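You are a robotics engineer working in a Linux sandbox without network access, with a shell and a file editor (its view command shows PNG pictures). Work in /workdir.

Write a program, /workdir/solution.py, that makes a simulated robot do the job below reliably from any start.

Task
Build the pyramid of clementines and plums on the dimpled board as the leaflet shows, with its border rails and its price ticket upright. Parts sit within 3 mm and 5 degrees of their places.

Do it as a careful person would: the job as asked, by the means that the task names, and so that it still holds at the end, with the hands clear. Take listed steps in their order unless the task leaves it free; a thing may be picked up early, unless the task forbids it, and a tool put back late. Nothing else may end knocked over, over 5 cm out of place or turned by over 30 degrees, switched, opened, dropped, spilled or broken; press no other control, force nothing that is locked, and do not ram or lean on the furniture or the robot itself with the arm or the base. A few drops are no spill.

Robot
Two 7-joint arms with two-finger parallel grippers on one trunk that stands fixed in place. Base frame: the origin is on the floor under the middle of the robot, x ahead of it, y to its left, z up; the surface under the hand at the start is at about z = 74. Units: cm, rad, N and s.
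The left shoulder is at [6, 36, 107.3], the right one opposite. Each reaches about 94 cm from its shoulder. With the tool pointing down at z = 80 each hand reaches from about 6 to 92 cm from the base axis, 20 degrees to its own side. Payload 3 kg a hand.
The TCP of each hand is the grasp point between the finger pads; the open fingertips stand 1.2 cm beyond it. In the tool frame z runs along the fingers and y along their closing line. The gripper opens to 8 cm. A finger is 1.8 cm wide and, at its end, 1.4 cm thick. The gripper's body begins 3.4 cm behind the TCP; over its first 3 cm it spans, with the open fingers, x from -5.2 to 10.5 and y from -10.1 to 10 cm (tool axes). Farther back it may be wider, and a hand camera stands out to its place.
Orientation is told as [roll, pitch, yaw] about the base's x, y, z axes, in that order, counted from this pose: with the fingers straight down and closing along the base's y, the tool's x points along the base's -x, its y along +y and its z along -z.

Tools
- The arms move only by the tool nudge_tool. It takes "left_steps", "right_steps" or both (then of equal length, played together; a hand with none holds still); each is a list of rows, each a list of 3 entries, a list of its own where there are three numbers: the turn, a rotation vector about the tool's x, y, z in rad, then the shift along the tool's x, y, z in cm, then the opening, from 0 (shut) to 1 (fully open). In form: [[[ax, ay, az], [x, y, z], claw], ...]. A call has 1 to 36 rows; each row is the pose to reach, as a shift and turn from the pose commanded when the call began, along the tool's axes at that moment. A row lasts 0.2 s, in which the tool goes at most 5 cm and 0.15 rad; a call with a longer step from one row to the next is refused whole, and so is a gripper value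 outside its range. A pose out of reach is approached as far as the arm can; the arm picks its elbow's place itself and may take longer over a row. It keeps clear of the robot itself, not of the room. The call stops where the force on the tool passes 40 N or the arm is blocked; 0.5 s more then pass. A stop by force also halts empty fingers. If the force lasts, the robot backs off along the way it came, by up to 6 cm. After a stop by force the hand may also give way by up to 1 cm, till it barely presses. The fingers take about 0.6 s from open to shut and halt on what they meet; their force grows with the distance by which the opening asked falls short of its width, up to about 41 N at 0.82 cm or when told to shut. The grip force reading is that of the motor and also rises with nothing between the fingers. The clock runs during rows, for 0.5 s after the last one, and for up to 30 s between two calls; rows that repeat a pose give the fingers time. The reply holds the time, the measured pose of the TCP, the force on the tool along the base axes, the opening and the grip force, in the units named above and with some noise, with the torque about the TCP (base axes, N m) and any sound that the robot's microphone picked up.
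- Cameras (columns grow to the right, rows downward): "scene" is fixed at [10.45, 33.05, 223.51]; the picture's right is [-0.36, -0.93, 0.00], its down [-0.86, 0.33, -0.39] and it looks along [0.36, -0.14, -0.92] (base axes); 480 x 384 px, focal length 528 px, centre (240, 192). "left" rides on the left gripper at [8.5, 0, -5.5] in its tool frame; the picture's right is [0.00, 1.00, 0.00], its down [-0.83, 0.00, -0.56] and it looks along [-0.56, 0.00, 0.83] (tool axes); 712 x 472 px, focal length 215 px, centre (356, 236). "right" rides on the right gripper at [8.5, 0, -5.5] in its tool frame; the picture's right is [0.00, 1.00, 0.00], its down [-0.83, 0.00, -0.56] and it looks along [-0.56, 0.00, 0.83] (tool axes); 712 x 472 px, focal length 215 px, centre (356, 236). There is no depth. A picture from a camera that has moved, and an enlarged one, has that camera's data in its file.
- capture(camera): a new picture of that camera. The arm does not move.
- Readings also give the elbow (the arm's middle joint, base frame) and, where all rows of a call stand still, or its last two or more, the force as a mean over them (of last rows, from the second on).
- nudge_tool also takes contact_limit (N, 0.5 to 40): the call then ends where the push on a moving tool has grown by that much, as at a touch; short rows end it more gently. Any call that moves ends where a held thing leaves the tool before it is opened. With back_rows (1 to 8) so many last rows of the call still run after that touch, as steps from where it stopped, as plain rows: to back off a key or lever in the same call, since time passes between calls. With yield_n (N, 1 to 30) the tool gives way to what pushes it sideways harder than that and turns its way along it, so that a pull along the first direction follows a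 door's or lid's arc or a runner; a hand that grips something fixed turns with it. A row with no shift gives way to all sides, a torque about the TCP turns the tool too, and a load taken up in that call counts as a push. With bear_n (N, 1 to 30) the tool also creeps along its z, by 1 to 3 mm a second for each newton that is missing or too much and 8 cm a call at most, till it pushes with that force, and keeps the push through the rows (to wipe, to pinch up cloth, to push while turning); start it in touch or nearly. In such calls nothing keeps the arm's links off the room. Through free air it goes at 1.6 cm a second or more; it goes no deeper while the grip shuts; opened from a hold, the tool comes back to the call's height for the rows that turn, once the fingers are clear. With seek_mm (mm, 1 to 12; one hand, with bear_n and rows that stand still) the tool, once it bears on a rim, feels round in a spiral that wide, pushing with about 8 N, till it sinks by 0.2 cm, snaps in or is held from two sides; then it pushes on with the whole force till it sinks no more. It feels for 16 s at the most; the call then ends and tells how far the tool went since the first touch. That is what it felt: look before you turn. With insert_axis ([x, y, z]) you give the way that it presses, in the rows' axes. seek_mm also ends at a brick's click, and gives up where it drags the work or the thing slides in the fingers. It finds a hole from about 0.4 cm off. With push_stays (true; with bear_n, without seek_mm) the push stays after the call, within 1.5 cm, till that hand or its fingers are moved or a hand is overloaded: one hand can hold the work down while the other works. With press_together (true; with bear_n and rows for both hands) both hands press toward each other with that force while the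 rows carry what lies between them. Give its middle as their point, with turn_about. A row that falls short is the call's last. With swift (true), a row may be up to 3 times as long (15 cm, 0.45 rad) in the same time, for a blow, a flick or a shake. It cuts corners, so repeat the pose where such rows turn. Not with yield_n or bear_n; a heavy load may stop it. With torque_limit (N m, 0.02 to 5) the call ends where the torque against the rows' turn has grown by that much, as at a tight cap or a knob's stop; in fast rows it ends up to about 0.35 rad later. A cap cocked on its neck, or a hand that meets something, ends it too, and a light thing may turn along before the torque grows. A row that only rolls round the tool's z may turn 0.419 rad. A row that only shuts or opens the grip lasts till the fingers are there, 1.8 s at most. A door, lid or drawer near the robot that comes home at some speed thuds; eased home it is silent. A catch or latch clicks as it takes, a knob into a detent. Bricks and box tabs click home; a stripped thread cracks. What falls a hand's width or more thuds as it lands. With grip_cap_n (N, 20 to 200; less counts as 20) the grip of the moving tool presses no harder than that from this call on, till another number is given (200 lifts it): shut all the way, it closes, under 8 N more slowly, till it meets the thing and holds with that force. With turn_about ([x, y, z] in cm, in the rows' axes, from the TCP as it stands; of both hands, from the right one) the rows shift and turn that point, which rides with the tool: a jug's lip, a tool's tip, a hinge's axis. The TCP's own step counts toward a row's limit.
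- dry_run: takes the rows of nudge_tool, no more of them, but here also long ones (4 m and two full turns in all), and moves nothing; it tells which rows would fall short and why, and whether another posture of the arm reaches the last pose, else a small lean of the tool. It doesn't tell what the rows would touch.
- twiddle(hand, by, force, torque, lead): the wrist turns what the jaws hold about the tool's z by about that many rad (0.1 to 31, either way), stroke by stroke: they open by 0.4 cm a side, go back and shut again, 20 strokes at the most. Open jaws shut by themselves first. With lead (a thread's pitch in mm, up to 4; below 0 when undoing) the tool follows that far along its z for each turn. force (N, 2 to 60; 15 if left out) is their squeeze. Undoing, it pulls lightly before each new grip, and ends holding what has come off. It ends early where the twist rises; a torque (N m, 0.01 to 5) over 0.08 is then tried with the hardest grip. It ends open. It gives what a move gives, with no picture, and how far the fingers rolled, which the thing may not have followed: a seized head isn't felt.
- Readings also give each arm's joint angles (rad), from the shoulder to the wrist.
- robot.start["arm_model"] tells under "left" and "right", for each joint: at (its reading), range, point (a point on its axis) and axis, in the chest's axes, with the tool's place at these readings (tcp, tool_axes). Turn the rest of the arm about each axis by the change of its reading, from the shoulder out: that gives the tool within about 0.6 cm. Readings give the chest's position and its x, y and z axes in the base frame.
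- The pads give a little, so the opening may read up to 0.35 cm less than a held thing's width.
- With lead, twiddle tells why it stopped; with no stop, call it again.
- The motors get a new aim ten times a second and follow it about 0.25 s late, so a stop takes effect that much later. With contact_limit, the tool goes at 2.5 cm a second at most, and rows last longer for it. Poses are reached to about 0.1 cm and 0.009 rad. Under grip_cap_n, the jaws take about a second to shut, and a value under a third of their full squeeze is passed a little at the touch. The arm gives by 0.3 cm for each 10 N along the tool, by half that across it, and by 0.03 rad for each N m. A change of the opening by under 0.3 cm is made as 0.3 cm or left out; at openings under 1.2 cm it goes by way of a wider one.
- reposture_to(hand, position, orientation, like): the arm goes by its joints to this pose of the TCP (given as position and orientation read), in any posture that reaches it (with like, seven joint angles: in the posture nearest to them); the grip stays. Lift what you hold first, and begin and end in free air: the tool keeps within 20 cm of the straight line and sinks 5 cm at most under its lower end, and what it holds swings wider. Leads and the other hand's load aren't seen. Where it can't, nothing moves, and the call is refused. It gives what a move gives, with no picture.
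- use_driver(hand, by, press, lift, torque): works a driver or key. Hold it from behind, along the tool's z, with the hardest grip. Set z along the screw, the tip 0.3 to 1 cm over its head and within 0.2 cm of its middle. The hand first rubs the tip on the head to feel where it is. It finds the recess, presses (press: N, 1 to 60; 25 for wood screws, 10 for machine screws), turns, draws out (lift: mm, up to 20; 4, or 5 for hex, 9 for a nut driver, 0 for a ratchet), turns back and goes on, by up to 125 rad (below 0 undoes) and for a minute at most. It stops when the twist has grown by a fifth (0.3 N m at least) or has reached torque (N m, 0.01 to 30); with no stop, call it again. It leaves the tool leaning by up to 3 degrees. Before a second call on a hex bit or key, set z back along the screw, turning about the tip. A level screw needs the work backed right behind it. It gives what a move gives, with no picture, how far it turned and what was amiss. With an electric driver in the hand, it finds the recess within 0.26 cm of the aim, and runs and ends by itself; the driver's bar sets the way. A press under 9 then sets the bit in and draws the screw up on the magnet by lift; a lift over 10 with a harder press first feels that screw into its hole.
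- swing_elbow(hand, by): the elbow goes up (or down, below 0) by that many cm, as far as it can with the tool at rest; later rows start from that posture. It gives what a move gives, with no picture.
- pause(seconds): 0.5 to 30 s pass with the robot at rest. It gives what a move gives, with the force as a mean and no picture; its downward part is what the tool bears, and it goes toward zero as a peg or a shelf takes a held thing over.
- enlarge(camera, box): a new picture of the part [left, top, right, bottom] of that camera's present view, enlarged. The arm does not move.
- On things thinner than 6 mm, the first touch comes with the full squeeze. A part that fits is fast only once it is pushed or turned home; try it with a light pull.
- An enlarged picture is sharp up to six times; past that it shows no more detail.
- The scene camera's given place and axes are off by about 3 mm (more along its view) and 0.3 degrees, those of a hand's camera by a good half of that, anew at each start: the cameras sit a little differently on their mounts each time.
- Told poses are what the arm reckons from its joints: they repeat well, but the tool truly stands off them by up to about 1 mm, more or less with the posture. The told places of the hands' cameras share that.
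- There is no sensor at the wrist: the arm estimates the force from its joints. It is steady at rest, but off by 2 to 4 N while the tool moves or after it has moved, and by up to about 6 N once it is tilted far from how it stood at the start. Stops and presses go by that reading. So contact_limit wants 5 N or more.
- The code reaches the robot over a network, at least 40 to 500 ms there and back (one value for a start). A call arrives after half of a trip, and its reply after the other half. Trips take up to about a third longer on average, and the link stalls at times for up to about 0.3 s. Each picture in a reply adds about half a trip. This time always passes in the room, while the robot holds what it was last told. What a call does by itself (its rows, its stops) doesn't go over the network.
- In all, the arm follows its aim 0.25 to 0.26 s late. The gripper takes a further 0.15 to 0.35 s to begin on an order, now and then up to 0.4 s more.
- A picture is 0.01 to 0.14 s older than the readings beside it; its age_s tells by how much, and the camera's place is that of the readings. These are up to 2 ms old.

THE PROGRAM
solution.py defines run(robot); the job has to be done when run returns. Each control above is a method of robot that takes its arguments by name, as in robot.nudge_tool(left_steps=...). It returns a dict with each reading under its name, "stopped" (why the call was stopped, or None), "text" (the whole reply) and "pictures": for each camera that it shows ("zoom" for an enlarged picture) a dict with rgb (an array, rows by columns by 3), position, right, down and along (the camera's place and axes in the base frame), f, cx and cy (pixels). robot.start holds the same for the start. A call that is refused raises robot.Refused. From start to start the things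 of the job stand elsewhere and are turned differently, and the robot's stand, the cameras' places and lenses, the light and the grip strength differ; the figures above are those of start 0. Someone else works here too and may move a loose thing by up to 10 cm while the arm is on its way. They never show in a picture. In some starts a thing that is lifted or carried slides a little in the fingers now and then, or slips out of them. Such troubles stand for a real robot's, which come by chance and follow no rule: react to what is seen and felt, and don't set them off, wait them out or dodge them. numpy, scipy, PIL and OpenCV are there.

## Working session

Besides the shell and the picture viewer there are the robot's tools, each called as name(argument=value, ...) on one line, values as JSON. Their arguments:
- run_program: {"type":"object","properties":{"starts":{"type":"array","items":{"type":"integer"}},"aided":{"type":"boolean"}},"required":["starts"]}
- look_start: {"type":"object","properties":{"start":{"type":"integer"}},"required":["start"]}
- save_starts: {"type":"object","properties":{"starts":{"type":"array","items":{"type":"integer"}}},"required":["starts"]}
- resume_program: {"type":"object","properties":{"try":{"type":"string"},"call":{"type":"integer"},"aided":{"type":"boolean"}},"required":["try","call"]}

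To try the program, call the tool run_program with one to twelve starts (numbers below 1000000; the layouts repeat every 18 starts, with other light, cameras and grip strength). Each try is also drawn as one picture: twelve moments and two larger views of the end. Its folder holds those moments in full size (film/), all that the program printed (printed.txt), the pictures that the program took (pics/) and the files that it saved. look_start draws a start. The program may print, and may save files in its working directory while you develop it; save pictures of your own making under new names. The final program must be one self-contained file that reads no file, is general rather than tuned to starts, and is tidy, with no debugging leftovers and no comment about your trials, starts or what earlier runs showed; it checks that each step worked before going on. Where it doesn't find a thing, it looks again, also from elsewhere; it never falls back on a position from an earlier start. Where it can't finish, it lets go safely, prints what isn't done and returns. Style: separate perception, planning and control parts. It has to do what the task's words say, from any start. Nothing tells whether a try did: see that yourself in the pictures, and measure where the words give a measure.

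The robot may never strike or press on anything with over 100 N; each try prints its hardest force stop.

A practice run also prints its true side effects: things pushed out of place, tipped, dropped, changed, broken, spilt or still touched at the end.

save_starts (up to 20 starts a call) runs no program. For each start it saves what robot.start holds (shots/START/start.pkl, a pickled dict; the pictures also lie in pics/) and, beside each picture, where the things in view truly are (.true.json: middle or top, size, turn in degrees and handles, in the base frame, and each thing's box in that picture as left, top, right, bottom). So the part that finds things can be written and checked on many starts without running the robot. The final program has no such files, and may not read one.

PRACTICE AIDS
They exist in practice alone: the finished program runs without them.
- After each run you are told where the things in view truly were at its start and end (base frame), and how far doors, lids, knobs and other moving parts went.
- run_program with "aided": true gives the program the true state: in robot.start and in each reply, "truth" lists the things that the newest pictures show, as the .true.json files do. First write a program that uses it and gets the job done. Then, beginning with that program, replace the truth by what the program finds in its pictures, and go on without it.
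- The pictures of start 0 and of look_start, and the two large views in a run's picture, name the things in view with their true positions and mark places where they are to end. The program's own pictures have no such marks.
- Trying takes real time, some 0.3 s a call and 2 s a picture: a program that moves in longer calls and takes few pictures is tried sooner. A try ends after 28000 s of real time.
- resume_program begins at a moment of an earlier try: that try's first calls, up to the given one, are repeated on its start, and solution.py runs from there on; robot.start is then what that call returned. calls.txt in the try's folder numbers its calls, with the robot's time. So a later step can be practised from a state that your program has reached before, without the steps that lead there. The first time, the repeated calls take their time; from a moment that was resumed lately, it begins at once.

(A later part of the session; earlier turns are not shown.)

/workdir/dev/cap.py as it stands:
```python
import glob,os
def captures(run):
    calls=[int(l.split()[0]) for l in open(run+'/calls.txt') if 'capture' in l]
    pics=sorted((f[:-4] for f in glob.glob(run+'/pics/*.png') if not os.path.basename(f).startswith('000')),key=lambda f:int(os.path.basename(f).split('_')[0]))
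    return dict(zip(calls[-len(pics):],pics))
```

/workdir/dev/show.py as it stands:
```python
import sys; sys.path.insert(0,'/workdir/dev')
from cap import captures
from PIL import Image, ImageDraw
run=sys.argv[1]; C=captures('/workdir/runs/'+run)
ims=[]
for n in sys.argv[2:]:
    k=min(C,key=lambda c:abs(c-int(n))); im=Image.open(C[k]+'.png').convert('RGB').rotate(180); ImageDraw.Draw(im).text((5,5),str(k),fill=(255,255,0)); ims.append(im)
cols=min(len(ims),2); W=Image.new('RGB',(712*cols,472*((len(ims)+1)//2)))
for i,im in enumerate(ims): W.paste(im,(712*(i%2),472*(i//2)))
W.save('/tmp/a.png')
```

run_program(starts=[37,38,31,32,33,34,23,27])

```text
start 37: the program ran to its end; ended at 809 s after 368 calls; force stops 0; side effects: none; picture: runs/026_start37/film.png
truly, at the start (base frame, cm): dimpled display board middle [60.7, 14.2, 76.7], turned 1.0 degrees; green border rail middle [52.0, -18.1, 75.4], turned -96.0 degrees; green border rail middle [57.6, -11.6, 75.4], turned -95.0 degrees; white border rail middle [62.8, -13.7, 75.4], turned -94.0 degrees; white border rail middle [67.9, -12.7, 75.4], turned -92.0 degrees; clementine middle [56.5, 69.4, 76.4], turned 101.0 degrees; clementine middle [49.1, 57.8, 76.4], turned -118.0 degrees; clementine middle [58.4, 40.9, 77.1], turned 96.0 degrees; clementine middle [58.5, 34.1, 77.1], turned 14.0 degrees; clementine middle [64.8, 54.7, 77.1], turned -70.0 degrees; clementine middle [64.9, 47.9, 77.1], turned 50.0 degrees; clementine middle [65.1, 41.1, 77.1], turned 58.0 degrees; clementine middle [86.2, 59.1, 76.4], turned -96.0 degrees; clementine middle [63.9, 66.8, 76.4], turned 171.0 degrees; clementine middle [48.5, 34.5, 76.4], turned -6.0 degrees; plum middle [76.3, -8.0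, 77.1], turned 143.0 degrees
truly, at the end (base frame, cm): dimpled display board middle [60.7, 14.2, 76.7], turned 1.0 degrees; green border rail middle [60.9, 6.1, 77.6], turned -179.0 degrees; green border rail middle [60.5, 24.9, 77.6], turned -179.0 degrees; white border rail middle [51.3, 15.2, 77.6], turned -89.0 degrees; white border rail middle [70.1, 15.6, 77.6], turned -89.0 degrees; clementine middle [60.7, 15.5, 84.3], turned 41.0 degrees; clementine middle [60.8, 15.5, 78.3], turned -119.0 degrees; clementine middle [60.9, 9.9, 78.3], turned 67.0 degrees; clementine middle [55.1, 15.4, 78.3], turned 46.0 degrees; clementine middle [55.2, 9.7, 78.3], turned -67.0 degrees; clementine middle [55.0, 21.0, 78.3], turned 49.0 degrees; clementine middle [66.4, 15.6, 78.3], turned 118.0 degrees; clementine middle [66.3, 21.3, 78.4], turned -96.0 degrees; clementine middle [66.5, 10.0, 78.3], turned 176.0 degrees; clementine middle [60.6, 21.1, 78.3], turned -66.0 degrees; plum middle [57.9, 18.3, 81.3], turned 124.0 degrees
[58 157] lost green rail [ 52.05 -18.16  74.  ]
The pyramid is built.
SUMMARY 368 calls 809 s

start 38: the program ran to its end; ended at 744 s after 367 calls; force stops 0; side effects: none; picture: runs/026_start38/film.png
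truly, at the start (base frame, cm): dimpled display board middle [53.3, 8.1, 76.7], turned -92.0 degrees; green border rail middle [38.8, -16.0, 75.4], turned -89.0 degrees; green border rail middle [47.6, -37.1, 75.4], turned -172.0 degrees; white border rail middle [43.1, -15.7, 75.4], turned -94.0 degrees; white border rail middle [50.7, -22.0, 75.4], turned -97.0 degrees; clementine middle [39.5, 53.1, 76.4], turned 146.0 degrees; clementine middle [79.4, 48.2, 76.4], turned 79.0 degrees; clementine middle [48.9, 36.4, 77.1], turned 96.0 degrees; clementine middle [40.0, 28.2, 76.4], turned -37.0 degrees; clementine middle [55.3, 50.1, 77.1], turned -69.0 degrees; clementine middle [55.8, 64.3, 76.4], turned 164.0 degrees; clementine middle [55.5, 36.5, 77.1], turned 58.0 degrees; clementine middle [55.7, 29.7, 77.1], turned -73.0 degrees; clementine middle [74.1, 60.8, 76.4], turned -90.0 degrees; clementine middle [62.2, 43.5, 77.1], turned -89.0 degrees; plum middle [65.3, -9.8, 77.1], turned 145.0 degrees
truly, at the end (base frame, cm): dimpled display board middle [50.2, 8.1, 76.7], turned -92.0 degrees; green border rail middle [42.0, 8.4, 77.6], turned -92.0 degrees; green border rail middle [60.9, 7.7, 77.6], turned -92.0 degrees; white border rail middle [51.1, -1.3, 77.6], turned 178.0 degrees; white border rail middle [51.8, 17.5, 77.6], turned 178.0 degrees; clementine middle [51.5, 8.1, 78.3], turned 144.0 degrees; clementine middle [56.8, 2.1, 78.3], turned 142.0 degrees; clementine middle [51.7, 13.7, 78.3], turned 64.0 degrees; clementine middle [45.8, 8.3, 78.3], turned -39.0 degrees; clementine middle [46.1, 13.9, 78.3], turned -75.0 degrees; clementine middle [51.5, 8.1, 84.2], turned 103.0 degrees; clementine middle [57.2, 7.7, 78.4], turned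 116.0 degrees; clementine middle [51.3, 2.4, 78.3], turned -105.0 degrees; clementine middle [57.3, 13.5, 78.3], turned -96.0 degrees; clementine middle [45.7, 2.7, 78.3], turned -117.0 degrees; plum middle [48.7, 5.4, 81.3], turned -172.0 degrees
[28 73] lost green rail [ 47.71 -36.88  74.  ]
The pyramid is built.
SUMMARY 367 calls 744 s

start 31: the program ran to its end; ended at 747 s after 354 calls; force stops 0; side effects: none; picture: runs/026_start31/film.png
truly, at the start (base frame, cm): dimpled display board middle [50.3, 12.2, 76.7], turned -86.0 degrees; green border rail middle [40.6, -15.6, 75.4], turned -87.0 degrees; green border rail middle [46.0, -18.3, 75.4], turned -85.0 degrees; white border rail middle [52.6, -20.4, 75.4], turned -89.0 degrees; white border rail middle [57.4, -18.0, 75.4], turned -90.0 degrees; clementine middle [47.0, 51.3, 77.1], turned -161.0 degrees; clementine middle [37.6, 49.3, 76.4], turned 9.0 degrees; clementine middle [53.7, 63.2, 76.4], turned 28.0 degrees; clementine middle [78.4, 38.7, 76.4], turned 58.0 degrees; clementine middle [42.0, 61.4, 76.4], turned 16.0 degrees; clementine middle [39.3, 39.8, 76.4], turned 23.0 degrees; clementine middle [77.5, 47.8, 76.4], turned -138.0 degrees; clementine middle [53.8, 30.8, 77.1], turned -74.0 degrees; clementine middle [60.5, 51.2, 77.1], turned -73.0 degrees; clementine middle [38.5, 28.5, 76.4], turned -84.0 degrees; plum middle [73.1, -35.2, 76.4], turned 13.0 degrees
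truly, at the end (base frame, cm): dimpled display board middle [50.3, 12.2, 76.7], turned -86.0 degrees; green border rail middle [42.3, 11.6, 77.6], turned -86.0 degrees; green border rail middle [60.9, 13.0, 77.6], turned -86.0 degrees; white border rail middle [50.9, 21.6, 77.6], turned -176.0 degrees; white border rail middle [52.3, 3.0, 77.6], turned -176.0 degrees; clementine middle [46.4, 6.2, 78.3], turned 108.0 degrees; clementine middle [45.5, 17.4, 78.3], turned 79.0 degrees; clementine middle [56.8, 18.3, 78.3], turned 17.0 degrees; clementine middle [51.6, 12.2, 84.3], turned 46.0 degrees; clementine middle [57.7, 7.0, 78.4], turned 21.0 degrees; clementine middle [52.0, 6.6, 78.3], turned 27.0 degrees; clementine middle [51.6, 12.2, 78.3], turned -179.0 degrees; clementine middle [51.2, 17.9, 78.3], turned -143.0 degrees; clementine middle [57.1, 12.7, 78.3], turned -10.0 degrees; clementine middle [46.0, 11.9, 78.3], turned -79.0 degrees; plum middle [54.6, 9.6, 81.2], turned -27.0 degrees
The pyramid is built.
SUMMARY 354 calls 747 s

start 32: the program ran to its end; ended at 786 s after 358 calls; force stops 0; side effects: none; picture: runs/026_start32/film.png
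truly, at the start (base frame, cm): dimpled display board middle [48.2, 8.6, 76.7], turned 88.0 degrees; green border rail middle [42.5, -15.4, 75.4], turned -86.0 degrees; green border rail middle [47.8, -18.5, 75.4], turned -92.0 degrees; white border rail middle [52.2, -18.0, 75.4], turned -90.0 degrees; white border rail middle [58.3, -19.9, 75.4], turned -93.0 degrees; clementine middle [40.7, 60.7, 76.4], turned -155.0 degrees; clementine middle [47.0, 44.5, 77.1], turned -160.0 degrees; clementine middle [47.0, 37.6, 77.1], turned 95.0 degrees; clementine middle [41.4, 27.7, 76.4], turned 62.0 degrees; clementine middle [78.5, 40.6, 76.4], turned 169.0 degrees; clementine middle [53.7, 44.5, 77.1], turned 49.0 degrees; clementine middle [78.3, 56.6, 76.4], turned 77.0 degrees; clementine middle [52.3, 22.2, 76.4], turned -3.0 degrees; clementine middle [54.4, 62.6, 76.4], turned -20.0 degrees; clementine middle [60.6, 44.5, 77.1], turned -90.0 degrees; plum middle [46.8, -37.3, 76.4], turned -53.0 degrees
truly, at the end (base frame, cm): dimpled display board middle [48.2, 8.6, 76.7], turned 88.0 degrees; green border rail middle [37.5, 9.0, 77.6], turned -92.0 degrees; green border rail middle [56.3, 8.4, 77.6], turned -92.0 degrees; white border rail middle [46.6, -0.7, 77.6], turned -2.0 degrees; white border rail middle [47.2, 18.1, 77.6], turned 178.0 degrees; clementine middle [47.0, 8.7, 78.3], turned -158.0 degrees; clementine middle [41.1, 3.3, 78.3], turned 166.0 degrees; clementine middle [47.1, 14.2, 78.3], turned 96.0 degrees; clementine middle [46.7, 3.1, 78.3], turned 0.0 degrees; clementine middle [47.0, 8.7, 84.3], turned 147.0 degrees; clementine middle [52.5, 8.5, 78.3], turned 75.0 degrees; clementine middle [52.7, 14.2, 78.3], turned 25.0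 degrees; clementine middle [41.2, 8.8, 78.3], turned 72.0 degrees; clementine middle [52.4, 2.9, 78.3], turned -14.0 degrees; clementine middle [41.5, 14.5, 78.3], turned -88.0 degrees; plum middle [44.1, 11.6, 81.3], turned 34.0 degrees
The pyramid is built.
SUMMARY 358 calls 785 s

start 33: the program ran to its end; ended at 917 s after 401 calls; force stops 0; side effects: none; picture: runs/026_start33/film.png
truly, at the start (base frame, cm): dimpled display board middle [47.4, 9.4, 76.7], turned 93.0 degrees; green border rail middle [34.9, -16.1, 75.4], turned 70.0 degrees; green border rail middle [42.0, -18.0, 75.4], turned -90.0 degrees; white border rail middle [46.8, -22.2, 75.4], turned -95.0 degrees; white border rail middle [52.4, -18.0, 75.4], turned -90.0 degrees; clementine middle [41.9, 64.5, 76.4], turned 130.0 degrees; clementine middle [33.6, 41.3, 76.4], turned -102.0 degrees; clementine middle [43.6, 35.6, 77.1], turned 95.0 degrees; clementine middle [43.5, 28.7, 77.1], turned 12.0 degrees; clementine middle [60.4, 58.1, 76.4], turned -119.0 degrees; clementine middle [50.3, 42.4, 77.1], turned 48.0 degrees; clementine middle [31.1, 52.9, 76.4], turned -168.0 degrees; clementine middle [73.0, 48.8, 76.4], turned 132.0 degrees; clementine middle [72.1, 37.7, 76.4], turned 67.0 degrees; clementine middle [57.2, 42.4, 77.1], turned -90.0 degrees; plum middle [59.8, -9.6, 77.1], turned 142.0 degrees
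truly, at the end (base frame, cm): dimpled display board middle [45.1, 9.3, 76.7], turned 94.0 degrees; green border rail middle [34.4, 8.7, 77.6], turned 94.0 degrees; green border rail middle [53.2, 9.9, 77.6], turned -86.0 degrees; white border rail middle [44.3, -0.1, 77.6], turned -176.0 degrees; white border rail middle [43.2, 18.6, 77.6], turned -176.0 degrees; clementine middle [49.7, 4.0, 78.3], turned 116.0 degrees; clementine middle [44.2, 3.6, 78.3], turned -131.0 degrees; clementine middle [43.5, 14.8, 78.3], turned 39.0 degrees; clementine middle [38.2, 8.9, 78.3], turned 48.0 degrees; clementine middle [49.0, 15.2, 78.3], turned -112.0 degrees; clementine middle [49.4, 9.6, 78.3], turned 83.0 degrees; clementine middle [38.6, 3.3, 78.3], turned 112.0 degrees; clementine middle [43.8, 9.3, 78.3], turned 90.0 degrees; clementine middle [43.7, 9.3, 84.3], turned 54.0 degrees; clementine middle [37.8, 14.6, 78.3], turned -30.0 degrees; plum middle [40.8, 12.0, 81.3], turned 99.0 degrees
The pyramid is built.
SUMMARY 401 calls 916 s

start 34: the program ran to its end; ended at 225 s after 94 calls; force stops 0; side effects: none; picture: runs/026_start34/film.png
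truly, at the start (base frame, cm): dimpled display board middle [59.5, 1.0, 76.7], turned -90.0 degrees; green border rail middle [57.2, -28.9, 75.4], turned -98.0 degrees; green border rail middle [51.9, -32.6, 75.4], turned -89.0 degrees; white border rail middle [43.5, -3.0, 75.4], turned -92.0 degrees; white border rail middle [62.6, -28.6, 75.4], turned -91.0 degrees; clementine middle [56.4, 52.4, 76.4], turned 8.0 degrees; clementine middle [46.3, 35.3, 76.4], turned 24.0 degrees; clementine middle [52.0, 27.6, 77.1], turned 95.0 degrees; clementine middle [52.0, 20.8, 77.1], turned 13.0 degrees; clementine middle [58.7, 41.2, 77.1], turned -71.0 degrees; clementine middle [42.6, 17.8, 76.4], turned -40.0 degrees; clementine middle [82.3, 37.9, 76.4], turned -8.0 degrees; clementine middle [82.5, 30.8, 76.4], turned -94.0 degrees; clementine middle [46.6, 50.2, 76.4], turned -21.0 degrees; clementine middle [70.3, 53.3, 76.4], turned 0.0 degrees; plum middle [74.9, -47.6, 76.4], turned 87.0 degrees
truly, at the end (base frame, cm): dimpled display board middle [55.4, 1.0, 76.7], turned -90.0 degrees; green border rail middle [47.3, 1.0, 77.6], turned -90.0 degrees; green border rail middle [66.1, 0.9, 77.6], turned -90.0 degrees; white border rail middle [41.9, -3.0, 75.4], turned -90.0 degrees; white border rail middle [56.7, -8.4, 77.6], turned 180.0 degrees; clementine middle [56.4, 52.4, 76.4], turned 8.0 degrees; clementine middle [52.0, 27.6, 77.1], turned 95.0 degrees; clementine middle [52.0, 20.8, 77.1], turned 13.0 degrees; clementine middle [58.7, 41.2, 77.1], turned -71.0 degrees; clementine middle [42.6, 17.8, 76.4], turned -40.0 degrees; clementine middle [82.3, 37.9, 76.4], turned -8.0 degrees; clementine middle [82.5, 30.8, 76.4], turned -94.0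 degrees; clementine middle [70.3, 53.3, 76.4], turned 0.0 degrees; plum middle [74.9, -47.6, 76.4], turned 87.0 degrees; plum middle [70.3, -26.5, 77.1], turned -5.0 degrees; plum middle [61.4, -45.6, 76.4], turned -160.0 degrees
Not finished: no white rail can be taken.  Still to be placed: white rail, clementine, clementine, c
SUMMARY 94 calls 225 s

start 23: the program ran to its end; ended at 22 s after 12 calls; force stops 0; side effects: none; picture: runs/026_start23/film.png
truly, at the start (base frame, cm): dimpled display board middle [69.5, -8.2, 76.7], turned -91.0 degrees; green border rail middle [54.5, -33.6, 75.4], turned -86.0 degrees; green border rail middle [67.7, -32.9, 75.4], turned 96.0 degrees; white border rail middle [53.3, -10.1, 75.4], turned -92.0 degrees; white border rail middle [72.4, -33.0, 75.4], turned -90.0 degrees; clementine middle [60.4, 48.7, 76.4], turned -157.0 degrees; clementine middle [83.6, 43.9, 76.4], turned -67.0 degrees; clementine middle [62.6, 21.3, 77.1], turned 92.0 degrees; clementine middle [54.3, 33.6, 76.4], turned 7.0 degrees; clementine middle [70.6, 45.5, 76.4], turned 172.0 degrees; clementine middle [69.6, 27.8, 77.1], turned 46.0 degrees; clementine middle [69.2, 21.0, 77.1], turned 54.0 degrees; clementine middle [54.0, 16.9, 76.4], turned 121.0 degrees; clementine middle [76.7, 34.3, 77.1], turned -75.0 degrees; clementine middle [92.8, 32.9, 76.4], turned 143.0 degrees; plum middle [79.1, -25.5, 77.1], turned 146.0 degrees
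truly, at the end (base frame, cm): dimpled display board middle [69.5, -8.2, 76.7], turned -91.0 degrees; green border rail middle [54.5, -33.6, 75.4], turned -86.0 degrees; green border rail middle [67.7, -32.9, 75.4], turned 96.0 degrees; white border rail middle [53.3, -10.1, 75.4], turned -92.0 degrees; white border rail middle [72.4, -33.0, 75.4], turned -90.0 degrees; clementine middle [60.4, 48.7, 76.4], turned -157.0 degrees; clementine middle [83.6, 43.9, 76.4], turned -67.0 degrees; clementine middle [62.6, 21.3, 77.1], turned 92.0 degrees; clementine middle [54.3, 33.6, 76.4], turned 7.0 degrees; clementine middle [70.6, 45.5, 76.4], turned 172.0 degrees; clementine middle [69.6, 27.8, 77.1], turned 46.0 degrees; clementine middle [69.2, 21.0, 77.1], turned 54.0 degrees; clementine middle [54.0, 16.9, 76.4], turned 121.0 degrees; clementine middle [76.7, 34.3, 77.1], turned -75.0 degrees; clementine middle [92.8, 32.9, 76.4], turned 143.0 degrees; plum middle [79.1, -25.5, 77.1], turned 146.0 degrees
Not finished: the table and the leaflet were not found.  Still to be placed: green rail, green rail,
SUMMARY 12 calls 21 s

start 27: the program ran to its end; ended at 882 s after 390 calls; force stops 0; side effects: none; picture: runs/026_start27/film.png
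truly, at the start (base frame, cm): dimpled display board middle [53.6, 8.0, 76.7], turned -94.0 degrees; green border rail middle [41.2, -20.3, 75.4], turned -80.0 degrees; green border rail middle [47.9, -19.8, 75.4], turned -90.0 degrees; white border rail middle [52.9, -16.9, 75.4], turned -93.0 degrees; white border rail middle [57.4, -18.0, 75.4], turned -90.0 degrees; clementine middle [47.4, 49.1, 77.1], turned -157.0 degrees; clementine middle [78.9, 52.9, 76.4], turned 58.0 degrees; clementine middle [48.2, 35.5, 77.1], turned 98.0 degrees; clementine middle [48.5, 28.6, 77.1], turned 16.0 degrees; clementine middle [54.1, 49.4, 77.1], turned -67.0 degrees; clementine middle [60.8, 62.6, 76.4], turned 112.0 degrees; clementine middle [54.9, 35.8, 77.1], turned 60.0 degrees; clementine middle [39.0, 25.9, 76.4], turned 10.0 degrees; clementine middle [43.2, 59.5, 76.4], turned -75.0 degrees; clementine middle [39.2, 43.4, 76.4], turned 35.0 degrees; plum middle [65.3, -9.9, 77.1], turned 145.0 degrees
truly, at the end (base frame, cm): dimpled display board middle [50.2, 8.1, 76.7], turned -94.0 degrees; green border rail middle [42.1, 8.7, 77.6], turned -94.0 degrees; green border rail middle [60.9, 7.3, 77.6], turned -94.0 degrees; white border rail middle [50.9, -1.4, 77.6], turned -4.0 degrees; white border rail middle [52.2, 17.4, 77.6], turned -4.0 degrees; clementine middle [46.2, 14.2, 78.4], turned -88.0 degrees; clementine middle [56.7, 1.9, 78.3], turned 102.0 degrees; clementine middle [51.9, 13.7, 78.3], turned 64.0 degrees; clementine middle [51.1, 2.5, 78.3], turned -19.0 degrees; clementine middle [51.5, 8.1, 78.3], turned -71.0 degrees; clementine middle [51.4, 8.1, 84.2], turned 47.0 degrees; clementine middle [57.2, 7.6, 78.3], turned 116.0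 degrees; clementine middle [45.9, 8.4, 78.3], turned 8.0 degrees; clementine middle [57.5, 13.3, 78.3], turned -83.0 degrees; clementine middle [45.5, 2.8, 78.3], turned 6.0 degrees; plum middle [48.5, 5.4, 81.3], turned 141.0 degrees
The pyramid is built.
SUMMARY 390 calls 882 s
```

```bash
cd /workdir && cut -c1-180 runs/026_start34/log.txt | grep -v "held\|sits\|calib" | head -50; python3 dev/show.py 026_start23 2 4 10 12
```

```text
[8 13]   guesses [0.95, 0.8, 0.77, 0.7]
[11 25]   guesses [0.98, 0.83, 0.75, 0.66]
[11 25]   find board 0.98 [60.62  1.26 74.  ] -90.25
[24 60] found [('clementine', [56.5, 52.4, 76.3], 0), ('clementine', [82.3, 37.8, 76.4], 0), ('clementine', [70.4, 53.2, 76.5], 0)]
[24 60] survey [64.75  1.02 74.  ] [74.12  0.98 74.  ] [60.65  1.11 74.  ] -90.04 missing 0
[24 60] == placed 0 setbacks 0 missing 0
[24 60]  seize green rail [ 56.89 -30.35  76.8 ] yaw 81 lean [0. 0.] gap 3.2 hold [-1.5  0.   2.8] cost 1.61
[27 74]   loose green rail 0.95 True [-0.11  0.1  -0.  ]
[27 74]  seize green rail [ 56.95 -29.06  76.8 ] yaw 81 lean [ 0. -0.] gap 3.2 hold [-0.3  0.   2.8] cost 1.54
[29 76]   loose green rail 0.98 True [ 0.02  0.01 -0.  ]
[31 82]   gripped 1.94 33.4 [-0.   -0.02  0.  ]
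[32 83]  put [ 0.  -9.4  2.2] [51.25  0.82 79.  ] yaw 89 lean [0. 0.] gap 2.7 hold [-0.3  0.   2.8] cost 0.67
[39 97]   seated [-0.04  0.05  0.12] 0.29
[42 101] == placed 1 setbacks 0 missing 0
[42 101] pull [-4.2  0.  -0. ]
[42 101]  seize green rail [51.25  2.59 78.99] yaw -90 lean [0. 0.] gap 4.0 hold [-1.5  0.   2.8] cost 1.98
[49 122]   gripped 1.92 34.2 [-0.01  0.07  0.05]
[53 128] == placed 1 setbacks 1 missing 0
[53 128]  seize green rail [ 51.92 -34.1   76.8 ] yaw 90 lean [ 0. -0.] gap 4.0 hold [-1.5  0.   2.8] cost 1.54
[58 142]   loose green rail 0.97 True [-0.13  0.07 -0.  ]
[60 148]   gripped 1.94 34.1 [ 0.04 -0.05 -0.1 ]
[61 149]  put [0.  9.4 2.2] [66.1  -0.59 79.  ] yaw 89 lean [0. 0.] gap 2.7 hold [-1.5  0.   2.8] cost 0.47
[65 157]  put [0.  9.4 2.2] [66.04 -0.46 78.98] yaw 90 lean [-0. -0.] gap 2.7 hold [-1.53  0.13  2.78] cost 0.35
[70 166]   seated [0.03 0.01 0.01] 0.25
[73 169] == placed 2 setbacks 0 missing 0
[73 169]  seize white rail [ 62.45 -30.11  76.8 ] yaw 89 lean [0. 0.] gap 4.0 hold [-1.5  0.   2.8] cost 0.69
[77 183]   loose white rail 1.0 True [-0.01  0.07  0.  ]
[79 189]   gripped 1.92 33.7 [-0.05 -0.    0.04]
[80 190]  put [9.4 0.  2.2] [55.04 -8.34 78.99] yaw 0 lean [0. 0.] gap 2.7 hold [-1.5  0.   2.8] cost 0.39
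[83 196]  put [9.4 0.  2.2] [55.17 -8.43 79.04] yaw 0 lean [-1.  0.] gap 2.7 hold [-1.37  0.1   2.85] cost 0.00
[88 205]   seated [ 0.06 -0.    0.04] 0.26
[91 208] == placed 3 setbacks 0 missing 0
Not finished: no white rail can be taken.  Still to be placed: white rail, clementine, clementine, clementine, clementine, clementine, clementine, clementine, clementine, clementin
```

View /tmp/a.png

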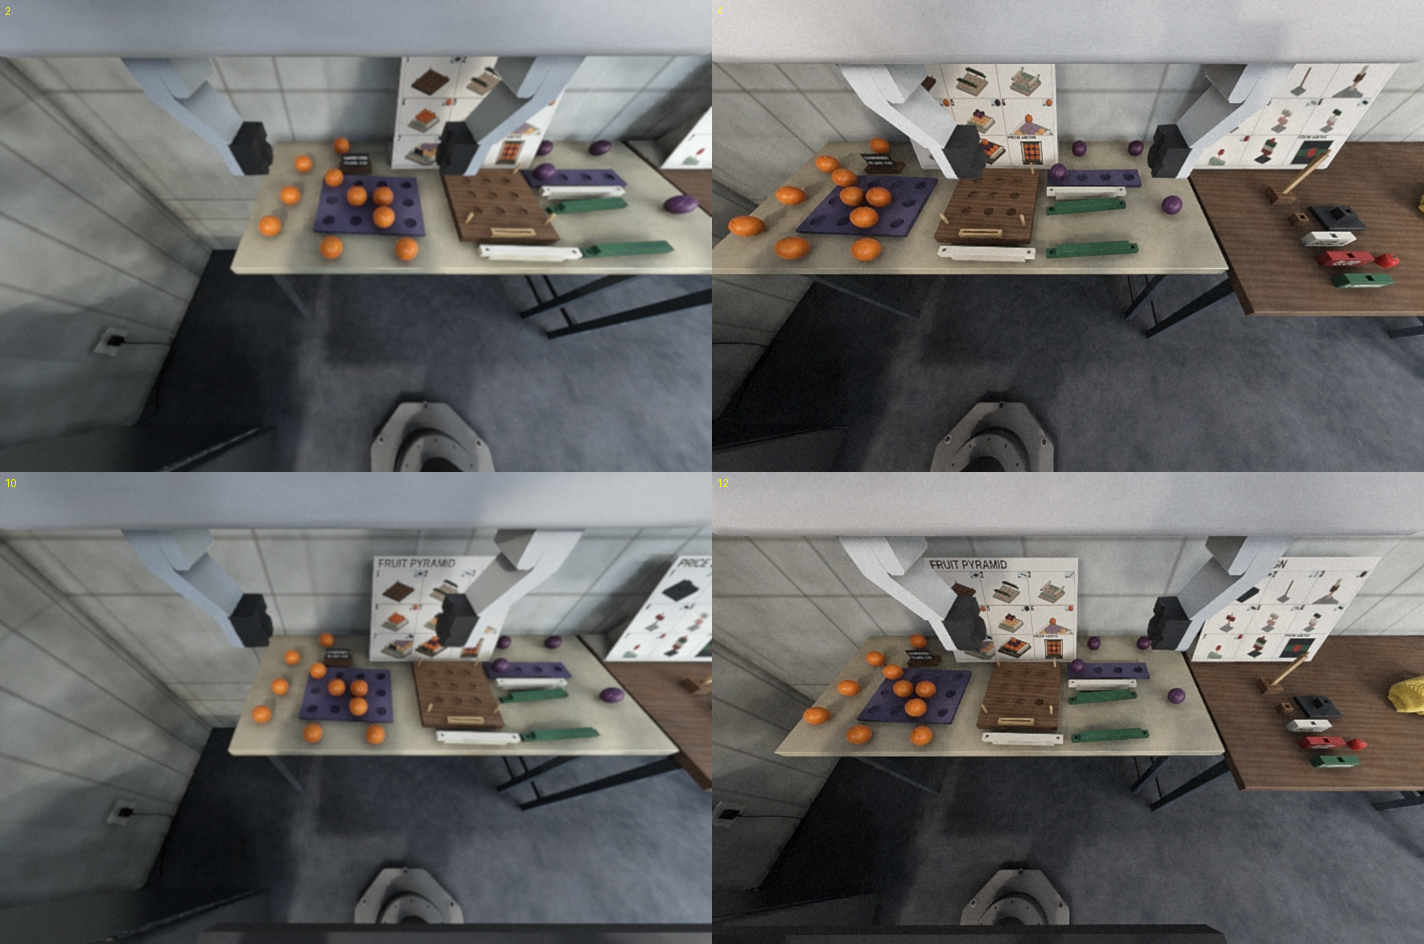

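```bash
cd /workdir && wc -l src/*.py dev/hooks.py && cat src/a_model.py
```

```text
   277 src/a_model.py
   353 src/b_vision.py
   268 src/c_search.py
   188 src/d_scene.py
   428 src/e_plan.py
    89 src/f_control.py
   487 src/g_task.py
    77 dev/hooks.py
  2167 total
"""Builds the fruit pyramid of the leaflet: green rails, white rails, nine clementines, four plums,
one clementine and the price ticket.  Lengths are in cm, angles in rad, places in the base frame."""
import functools
import itertools

import cv2
import numpy as np
from scipy.ndimage import gaussian_filter1d
from scipy.optimize import least_squares
from scipy.signal import find_peaks
from scipy.sparse.csgraph import dijkstra
from scipy.spatial.transform import Rotation

# ======================================================================================================
# Model: poses, the shapes of the things and of the hand
# ======================================================================================================

X, Y, Z = np.eye(3)
FINGERS_DOWN = np.diag([-1.0, 1.0, -1.0])


def turn(vector):
    return Rotation.from_rotvec(vector).as_matrix()


def rotation_vector(axes):
    return Rotation.from_matrix(axes).as_rotvec()


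def unit(v):
    return v / (np.linalg.norm(v, axis=-1, keepdims=True) + 1e-12)


def norm(v):
    return np.linalg.norm(v, axis=-1)


def ramp(x, zero, one):
    return np.clip((x - zero) / (one - zero), 0.0, 1.0)


def wrap(angle, period=2 * np.pi):
    return (angle + period / 2) % period - period / 2


class Pose:
    def __init__(self, p=(0, 0, 0), axes=None):
        self.p = np.array(p, float)
        self.R = np.eye(3) if axes is None else 1.5 * axes - 0.5 * axes @ axes.T @ axes  # kept orthonormal

    @staticmethod
    def level(x, y, z, yaw=0.0):
        return Pose((x, y, z), turn(Z * yaw))

    def __matmul__(self, other):
        return Pose(self.R @ other.p + self.p, self.R @ other.R)

    def inv(self):
        return Pose(-self.R.T @ self.p, self.R.T)

    def out(self, points):
        return np.asarray(points, float) @ self.R.T + self.p

    def into(self, points):
        return (np.asarray(points, float) - self.p) @ self.R

    def shifted(self, shift):
        return Pose(self.p + shift, self.R)

    def changed(self, twist):
        """Shifted by twist[:3] and turned by twist[3:], both along its own axes."""
        return self @ Pose(twist[:3], turn(twist[3:]))

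    @property
    def yaw(self):
        return float(np.arctan2(self.R[1, 0], self.R[0, 0]))

    @property
    def tilt(self):
        return float(np.arccos(np.clip(self.R[2, 2], -1, 1)))


@functools.lru_cache(None)
def unit_wire(*counts):
    edges = [np.roll(np.stack(np.broadcast_arrays(np.linspace(-1, 1, count), a, b), 1), axis, 1)
             for axis, count in enumerate(counts) for a in (-1, 1) for b in (-1, 1)]
    return np.unique(np.concatenate(edges), axis=0)


class Box:
    def __init__(self, pose, half):
        self.pose, self.half = pose, np.array(half, float)

    @staticmethod
    def span(x, y, z):
        low, high = np.array([sorted(x), sorted(y), sorted(z)], float).T
        return Box(Pose((low + high) / 2), (high - low) / 2)

    def placed(self, pose):
        return Box(pose @ self.pose, self.half)

    def wire(self, step):
        """Points along the twelve edges."""
        return self.pose.out(self.half * unit_wire(*(2 * self.half / step + 2).astype(int)))

    def probes(self, step=999):
        """Points, and a radius, that stand for the solid where it pokes into another.  A sheet does so with its edges."""
        return self.wire(min(step, 2.0) if self.half.min() < 0.3 else step), 0

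    def distance(self, points):
        x, y, z = np.moveaxis(np.abs(self.pose.into(points)) - self.half, -1, 0)
        outside = np.sqrt(np.maximum(x, 0) ** 2 + np.maximum(y, 0) ** 2 + np.maximum(z, 0) ** 2)
        return outside + np.minimum(np.maximum(np.maximum(x, y), z), 0)

    def hides(self, eye, points, grow):
        start, half = self.pose.into(eye), self.half + grow
        ray = self.pose.into(points) - start
        ray = np.where(np.abs(ray) < 1e-9, 1e-9, ray)
        a, b = (-half - start) / ray, (half - start) / ray
        enter, leave = np.minimum(a, b).max(-1), np.maximum(a, b).min(-1)
        return (enter < leave) & (enter < 1) & (leave > 0)


class Ball:
    def __init__(self, centre, radius):
        self.centre, self.radius = np.array(centre, float), radius

    def placed(self, pose):
        return Ball(pose.out(self.centre), self.radius)

    def probes(self, step=None):
        return self.centre[None], self.radius

    def distance(self, points):
        return norm(points - self.centre) - self.radius

    def hides(self, eye, points, grow):
        ray = points - eye
        t = np.clip((ray @ (self.centre - eye)) / (ray * ray).sum(-1), 0, 1)
        return norm(eye + ray * t[..., None] - self.centre) < self.radius + grow


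TABLE_Z = 74.0
TABLE_HALF, TABLE_THICK = (24.5, 60.0), 2.2
FRUIT_R = 2.47

# The board's frame: on the table under the middle dimple, x along the slot, y away from the slot.
BOARD_X, BOARD_Y, BOARD_TOP = (-11.2, 11.2), (-13.8, 11.2), 2.2
DIMPLE_PITCH, DIMPLE_R = 5.6, 1.28
PEG_AT, PEG_R, PEG_TOP = 9.4, 0.4, 5.5
SLOT_Y, SLOT_HALF, SLOT_BLOCK_HALF, SLOT_TOP, SLOT_FLOOR = -12.8, (4.07, 0.23), (4.8, 0.8), 3.4, 2.4

# A rail's, the ticket's and its holder's frame: in the middle of the foot, x along the length.
RAIL_HALF, RAIL_BODY, RAIL_SIDE, RAIL_TOP, HOLE_R = 10.6, 8.3, 1.0, 2.8, 0.46
RAIL_HEIGHTS = (RAIL_TOP, 2 * RAIL_SIDE) * 2
TICKET_HALF, TICKET_TOP, TICKET_FOOT = (4.0, 0.17), 5.0, 0.6
HOLDER_HALF, HOLDER_TOP = (5.0, 2.0), 1.5

# The leaflet's frame: in the middle of its front foot, x towards the wall.
LEAFLET_HALF, LEAFLET_SLANT, LEAFLET_LEAN, LEAFLET_DEPTH = 21.05, 30.3, np.radians(20), 14.6
LEAFLET_FACE = Pose((0, 0, 0.2), turn(Y * LEAFLET_LEAN))

FRUITS = ("clementine", "plum")
RAILS = ("green rail", "white rail")
DIMPLES = DIMPLE_PITCH * np.array(list(itertools.product((-1, 0, 1), repeat=2)), float)
PEGS = PEG_AT * np.array(list(itertools.product((-1, 1), repeat=2)), float)


def both(half):
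    return -half, half


def rail_solids(tab):
    return [Box.span(both(RAIL_BODY), both(RAIL_SIDE), (0, RAIL_TOP)), Box.span(both(RAIL_HALF), both(RAIL_SIDE), tab)]


SOLIDS = {
    "table": [],
    "board": [Box.span(BOARD_X, BOARD_Y, (0, BOARD_TOP)),
              Box.span(both(SLOT_BLOCK_HALF[0]), SLOT_Y + np.array(both(SLOT_BLOCK_HALF[1])), (0, SLOT_TOP))]
    + [Box(Pose((x, y, PEG_TOP / 2)), (PEG_R, PEG_R, PEG_TOP / 2)) for x, y in PEGS],
    "green rail": rail_solids((0, RAIL_TOP / 2)),
    "white rail": rail_solids((RAIL_TOP / 2, RAIL_TOP)),
    "ticket": [Box.span(both(TICKET_HALF[0]), both(TICKET_HALF[1]), (0, TICKET_TOP))],
    "holder": [Box.span(both(HOLDER_HALF[0]), both(HOLDER_HALF[1]), (0, HOLDER_TOP))],
    "leaflet": [Box.span((0, 0.5), both(LEAFLET_HALF), (0, LEAFLET_SLANT)).placed(LEAFLET_FACE),
                Box.span((7.0, LEAFLET_DEPTH), both(13.0), (0, 18.5))],
    "clementine": [Ball((0, 0, 0), FRUIT_R)],
    "plum": [Ball((0, 0, 0), FRUIT_R)],
}


def rolled(roll):
    """From a rail's upright frame to the frame of its foot once it has rolled over by so many quarter turns."""
    return Pose(Z * RAIL_HEIGHTS[roll] / 2, turn(X * roll * np.pi / 2)) @ Pose(-Z * RAIL_TOP / 2)


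class Thing:
    """It may sit in a place, or have a hold: its pose in a tool's frame.  A rail that has fallen may have a roll."""

    def __init__(self, kind, pose, roll=0):
        self.kind, self.pose, self.roll = kind, pose, roll
        self.place = self.hold = None

    @property
    def width(self):
        return RAIL_TOP if self.roll % 2 else WIDTH[self.kind]

    def solids_at(self, pose):
        return [solid.placed(pose @ rolled(self.roll) if self.roll else pose) for solid in SOLIDS[self.kind]]

    @property
    def solids(self):
        return self.solids_at(self.pose)

    def gap_to(self, other):
        return min(solid.distance(points).min() - radius
                   for points, radius in (own.probes(1.0) for own in self.solids) for solid in other.solids)


def solids_of(things, but=None):
    return [solid for thing in things if thing is not but for solid in thing.solids]


class Place:
    """Where a part belongs, in the board's frame."""

    def __init__(self, kind, pose):
        self.kind, self.pose = kind, pose

    def miss(self, board, pose):
        """By what distance and angle a part at a pose is off this place; either of its ends may lie either way."""
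        off = (board.pose @ self.pose).inv() @ pose
        return norm(off.p), 0.0 if self.kind in FRUITS else max(off.tilt, abs(wrap(off.yaw, np.pi)))


def leaflet_steps():
    """The places of each step of the leaflet, in its order.  The clementines beside the middles of the rails come
    first, since the fingers need the corners empty for them."""
    first = BOARD_TOP + np.sqrt(FRUIT_R ** 2 - DIMPLE_R ** 2)
    rise = np.sqrt((2 * FRUIT_R) ** 2 - DIMPLE_PITCH ** 2 / 2)
    pockets = itertools.product(both(DIMPLE_PITCH / 2), repeat=2)
    return [[Place("green rail", Pose((0, y, BOARD_TOP))) for y in both(PEG_AT)],
            [Place("white rail", Pose.level(x, 0, BOARD_TOP, np.pi / 2)) for x in both(PEG_AT)],
            [Place("clementine", Pose((x, y, first))) for x, y in DIMPLES if (x == 0) != (y == 0)],
            [Place("clementine", Pose((x, y, first))) for x, y in DIMPLES if (x == 0) == (y == 0)],
            [Place("plum", Pose((x, y, first + rise))) for x, y in pockets],
            [Place("clementine", Pose((0, 0, first + 2 * rise)))],
            [Place("ticket", Pose((0, SLOT_Y, SLOT_FLOOR)))]]


STEPS = leaflet_steps()
PLACES = [place for step in STEPS for place in step]
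WIDTH = {"green rail": 2 * RAIL_SIDE, "white rail": 2 * RAIL_SIDE, "ticket": 2 * TICKET_HALF[1],
         "clementine": 2 * FRUIT_R, "plum": 2 * FRUIT_R}

# The hand, in the tool frame, and the arm.
CAMERA_MOUNT = Pose((8.5, 0, -5.47), np.array([[0, 1, 0], [-0.8268, 0, -0.5625], [-0.5625, 0, 0.8268]]).T)
FULL_GAP, FINGER_TIP = 8.0, 1.25
HAND_BODY = [Box.span(both(2.1), both(9.4), (-4.3, -3.3)), Box.span(both(2.2), both(10.1), (-11.0, -4.2))]
HAND_OUTLINE = Box.span(both(2.1), both(10.1), (-11.0, -4.0))
HAND_FITTINGS = [Box.span(both(1.6), both(9.3), (-13.6, -11.0)), Box.span((-5.3, 0), both(1.8), (-8.2, -4.3)),
                 Box.span((0, 8.0), both(0.7), (-10.0, -6.6)),
                 Box.span(both(1.7), both(1.3), (-2.5, 0.05)).placed(CAMERA_MOUNT)]
SHOULDER = np.array([6.0, 36.0, 107.3])
WRIST_BACK, WRIST_ASIDE, STRETCH, WRIST_TURN = 20.7, 8.8, (23.0, 71.0), np.radians((-197, 107))


def finger_solids(gap):
    """The fingers in the tool frame: the pad, and the shank that leads outwards from it."""
    parts = []
    for side in (-1, 1):
        inner = gap / 2
        parts.append(Box.span(both(0.9), (side * inner, side * (inner + 1.4)), (-0.6, FINGER_TIP)))
        knee = Pose((0, side * (inner + 1.4), 0.2), turn(X * side * 0.42))
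        parts.append(Box.span(both(1.05), (0, -side * 1.1), (-3.7, 0)).placed(knee))
    return parts
```

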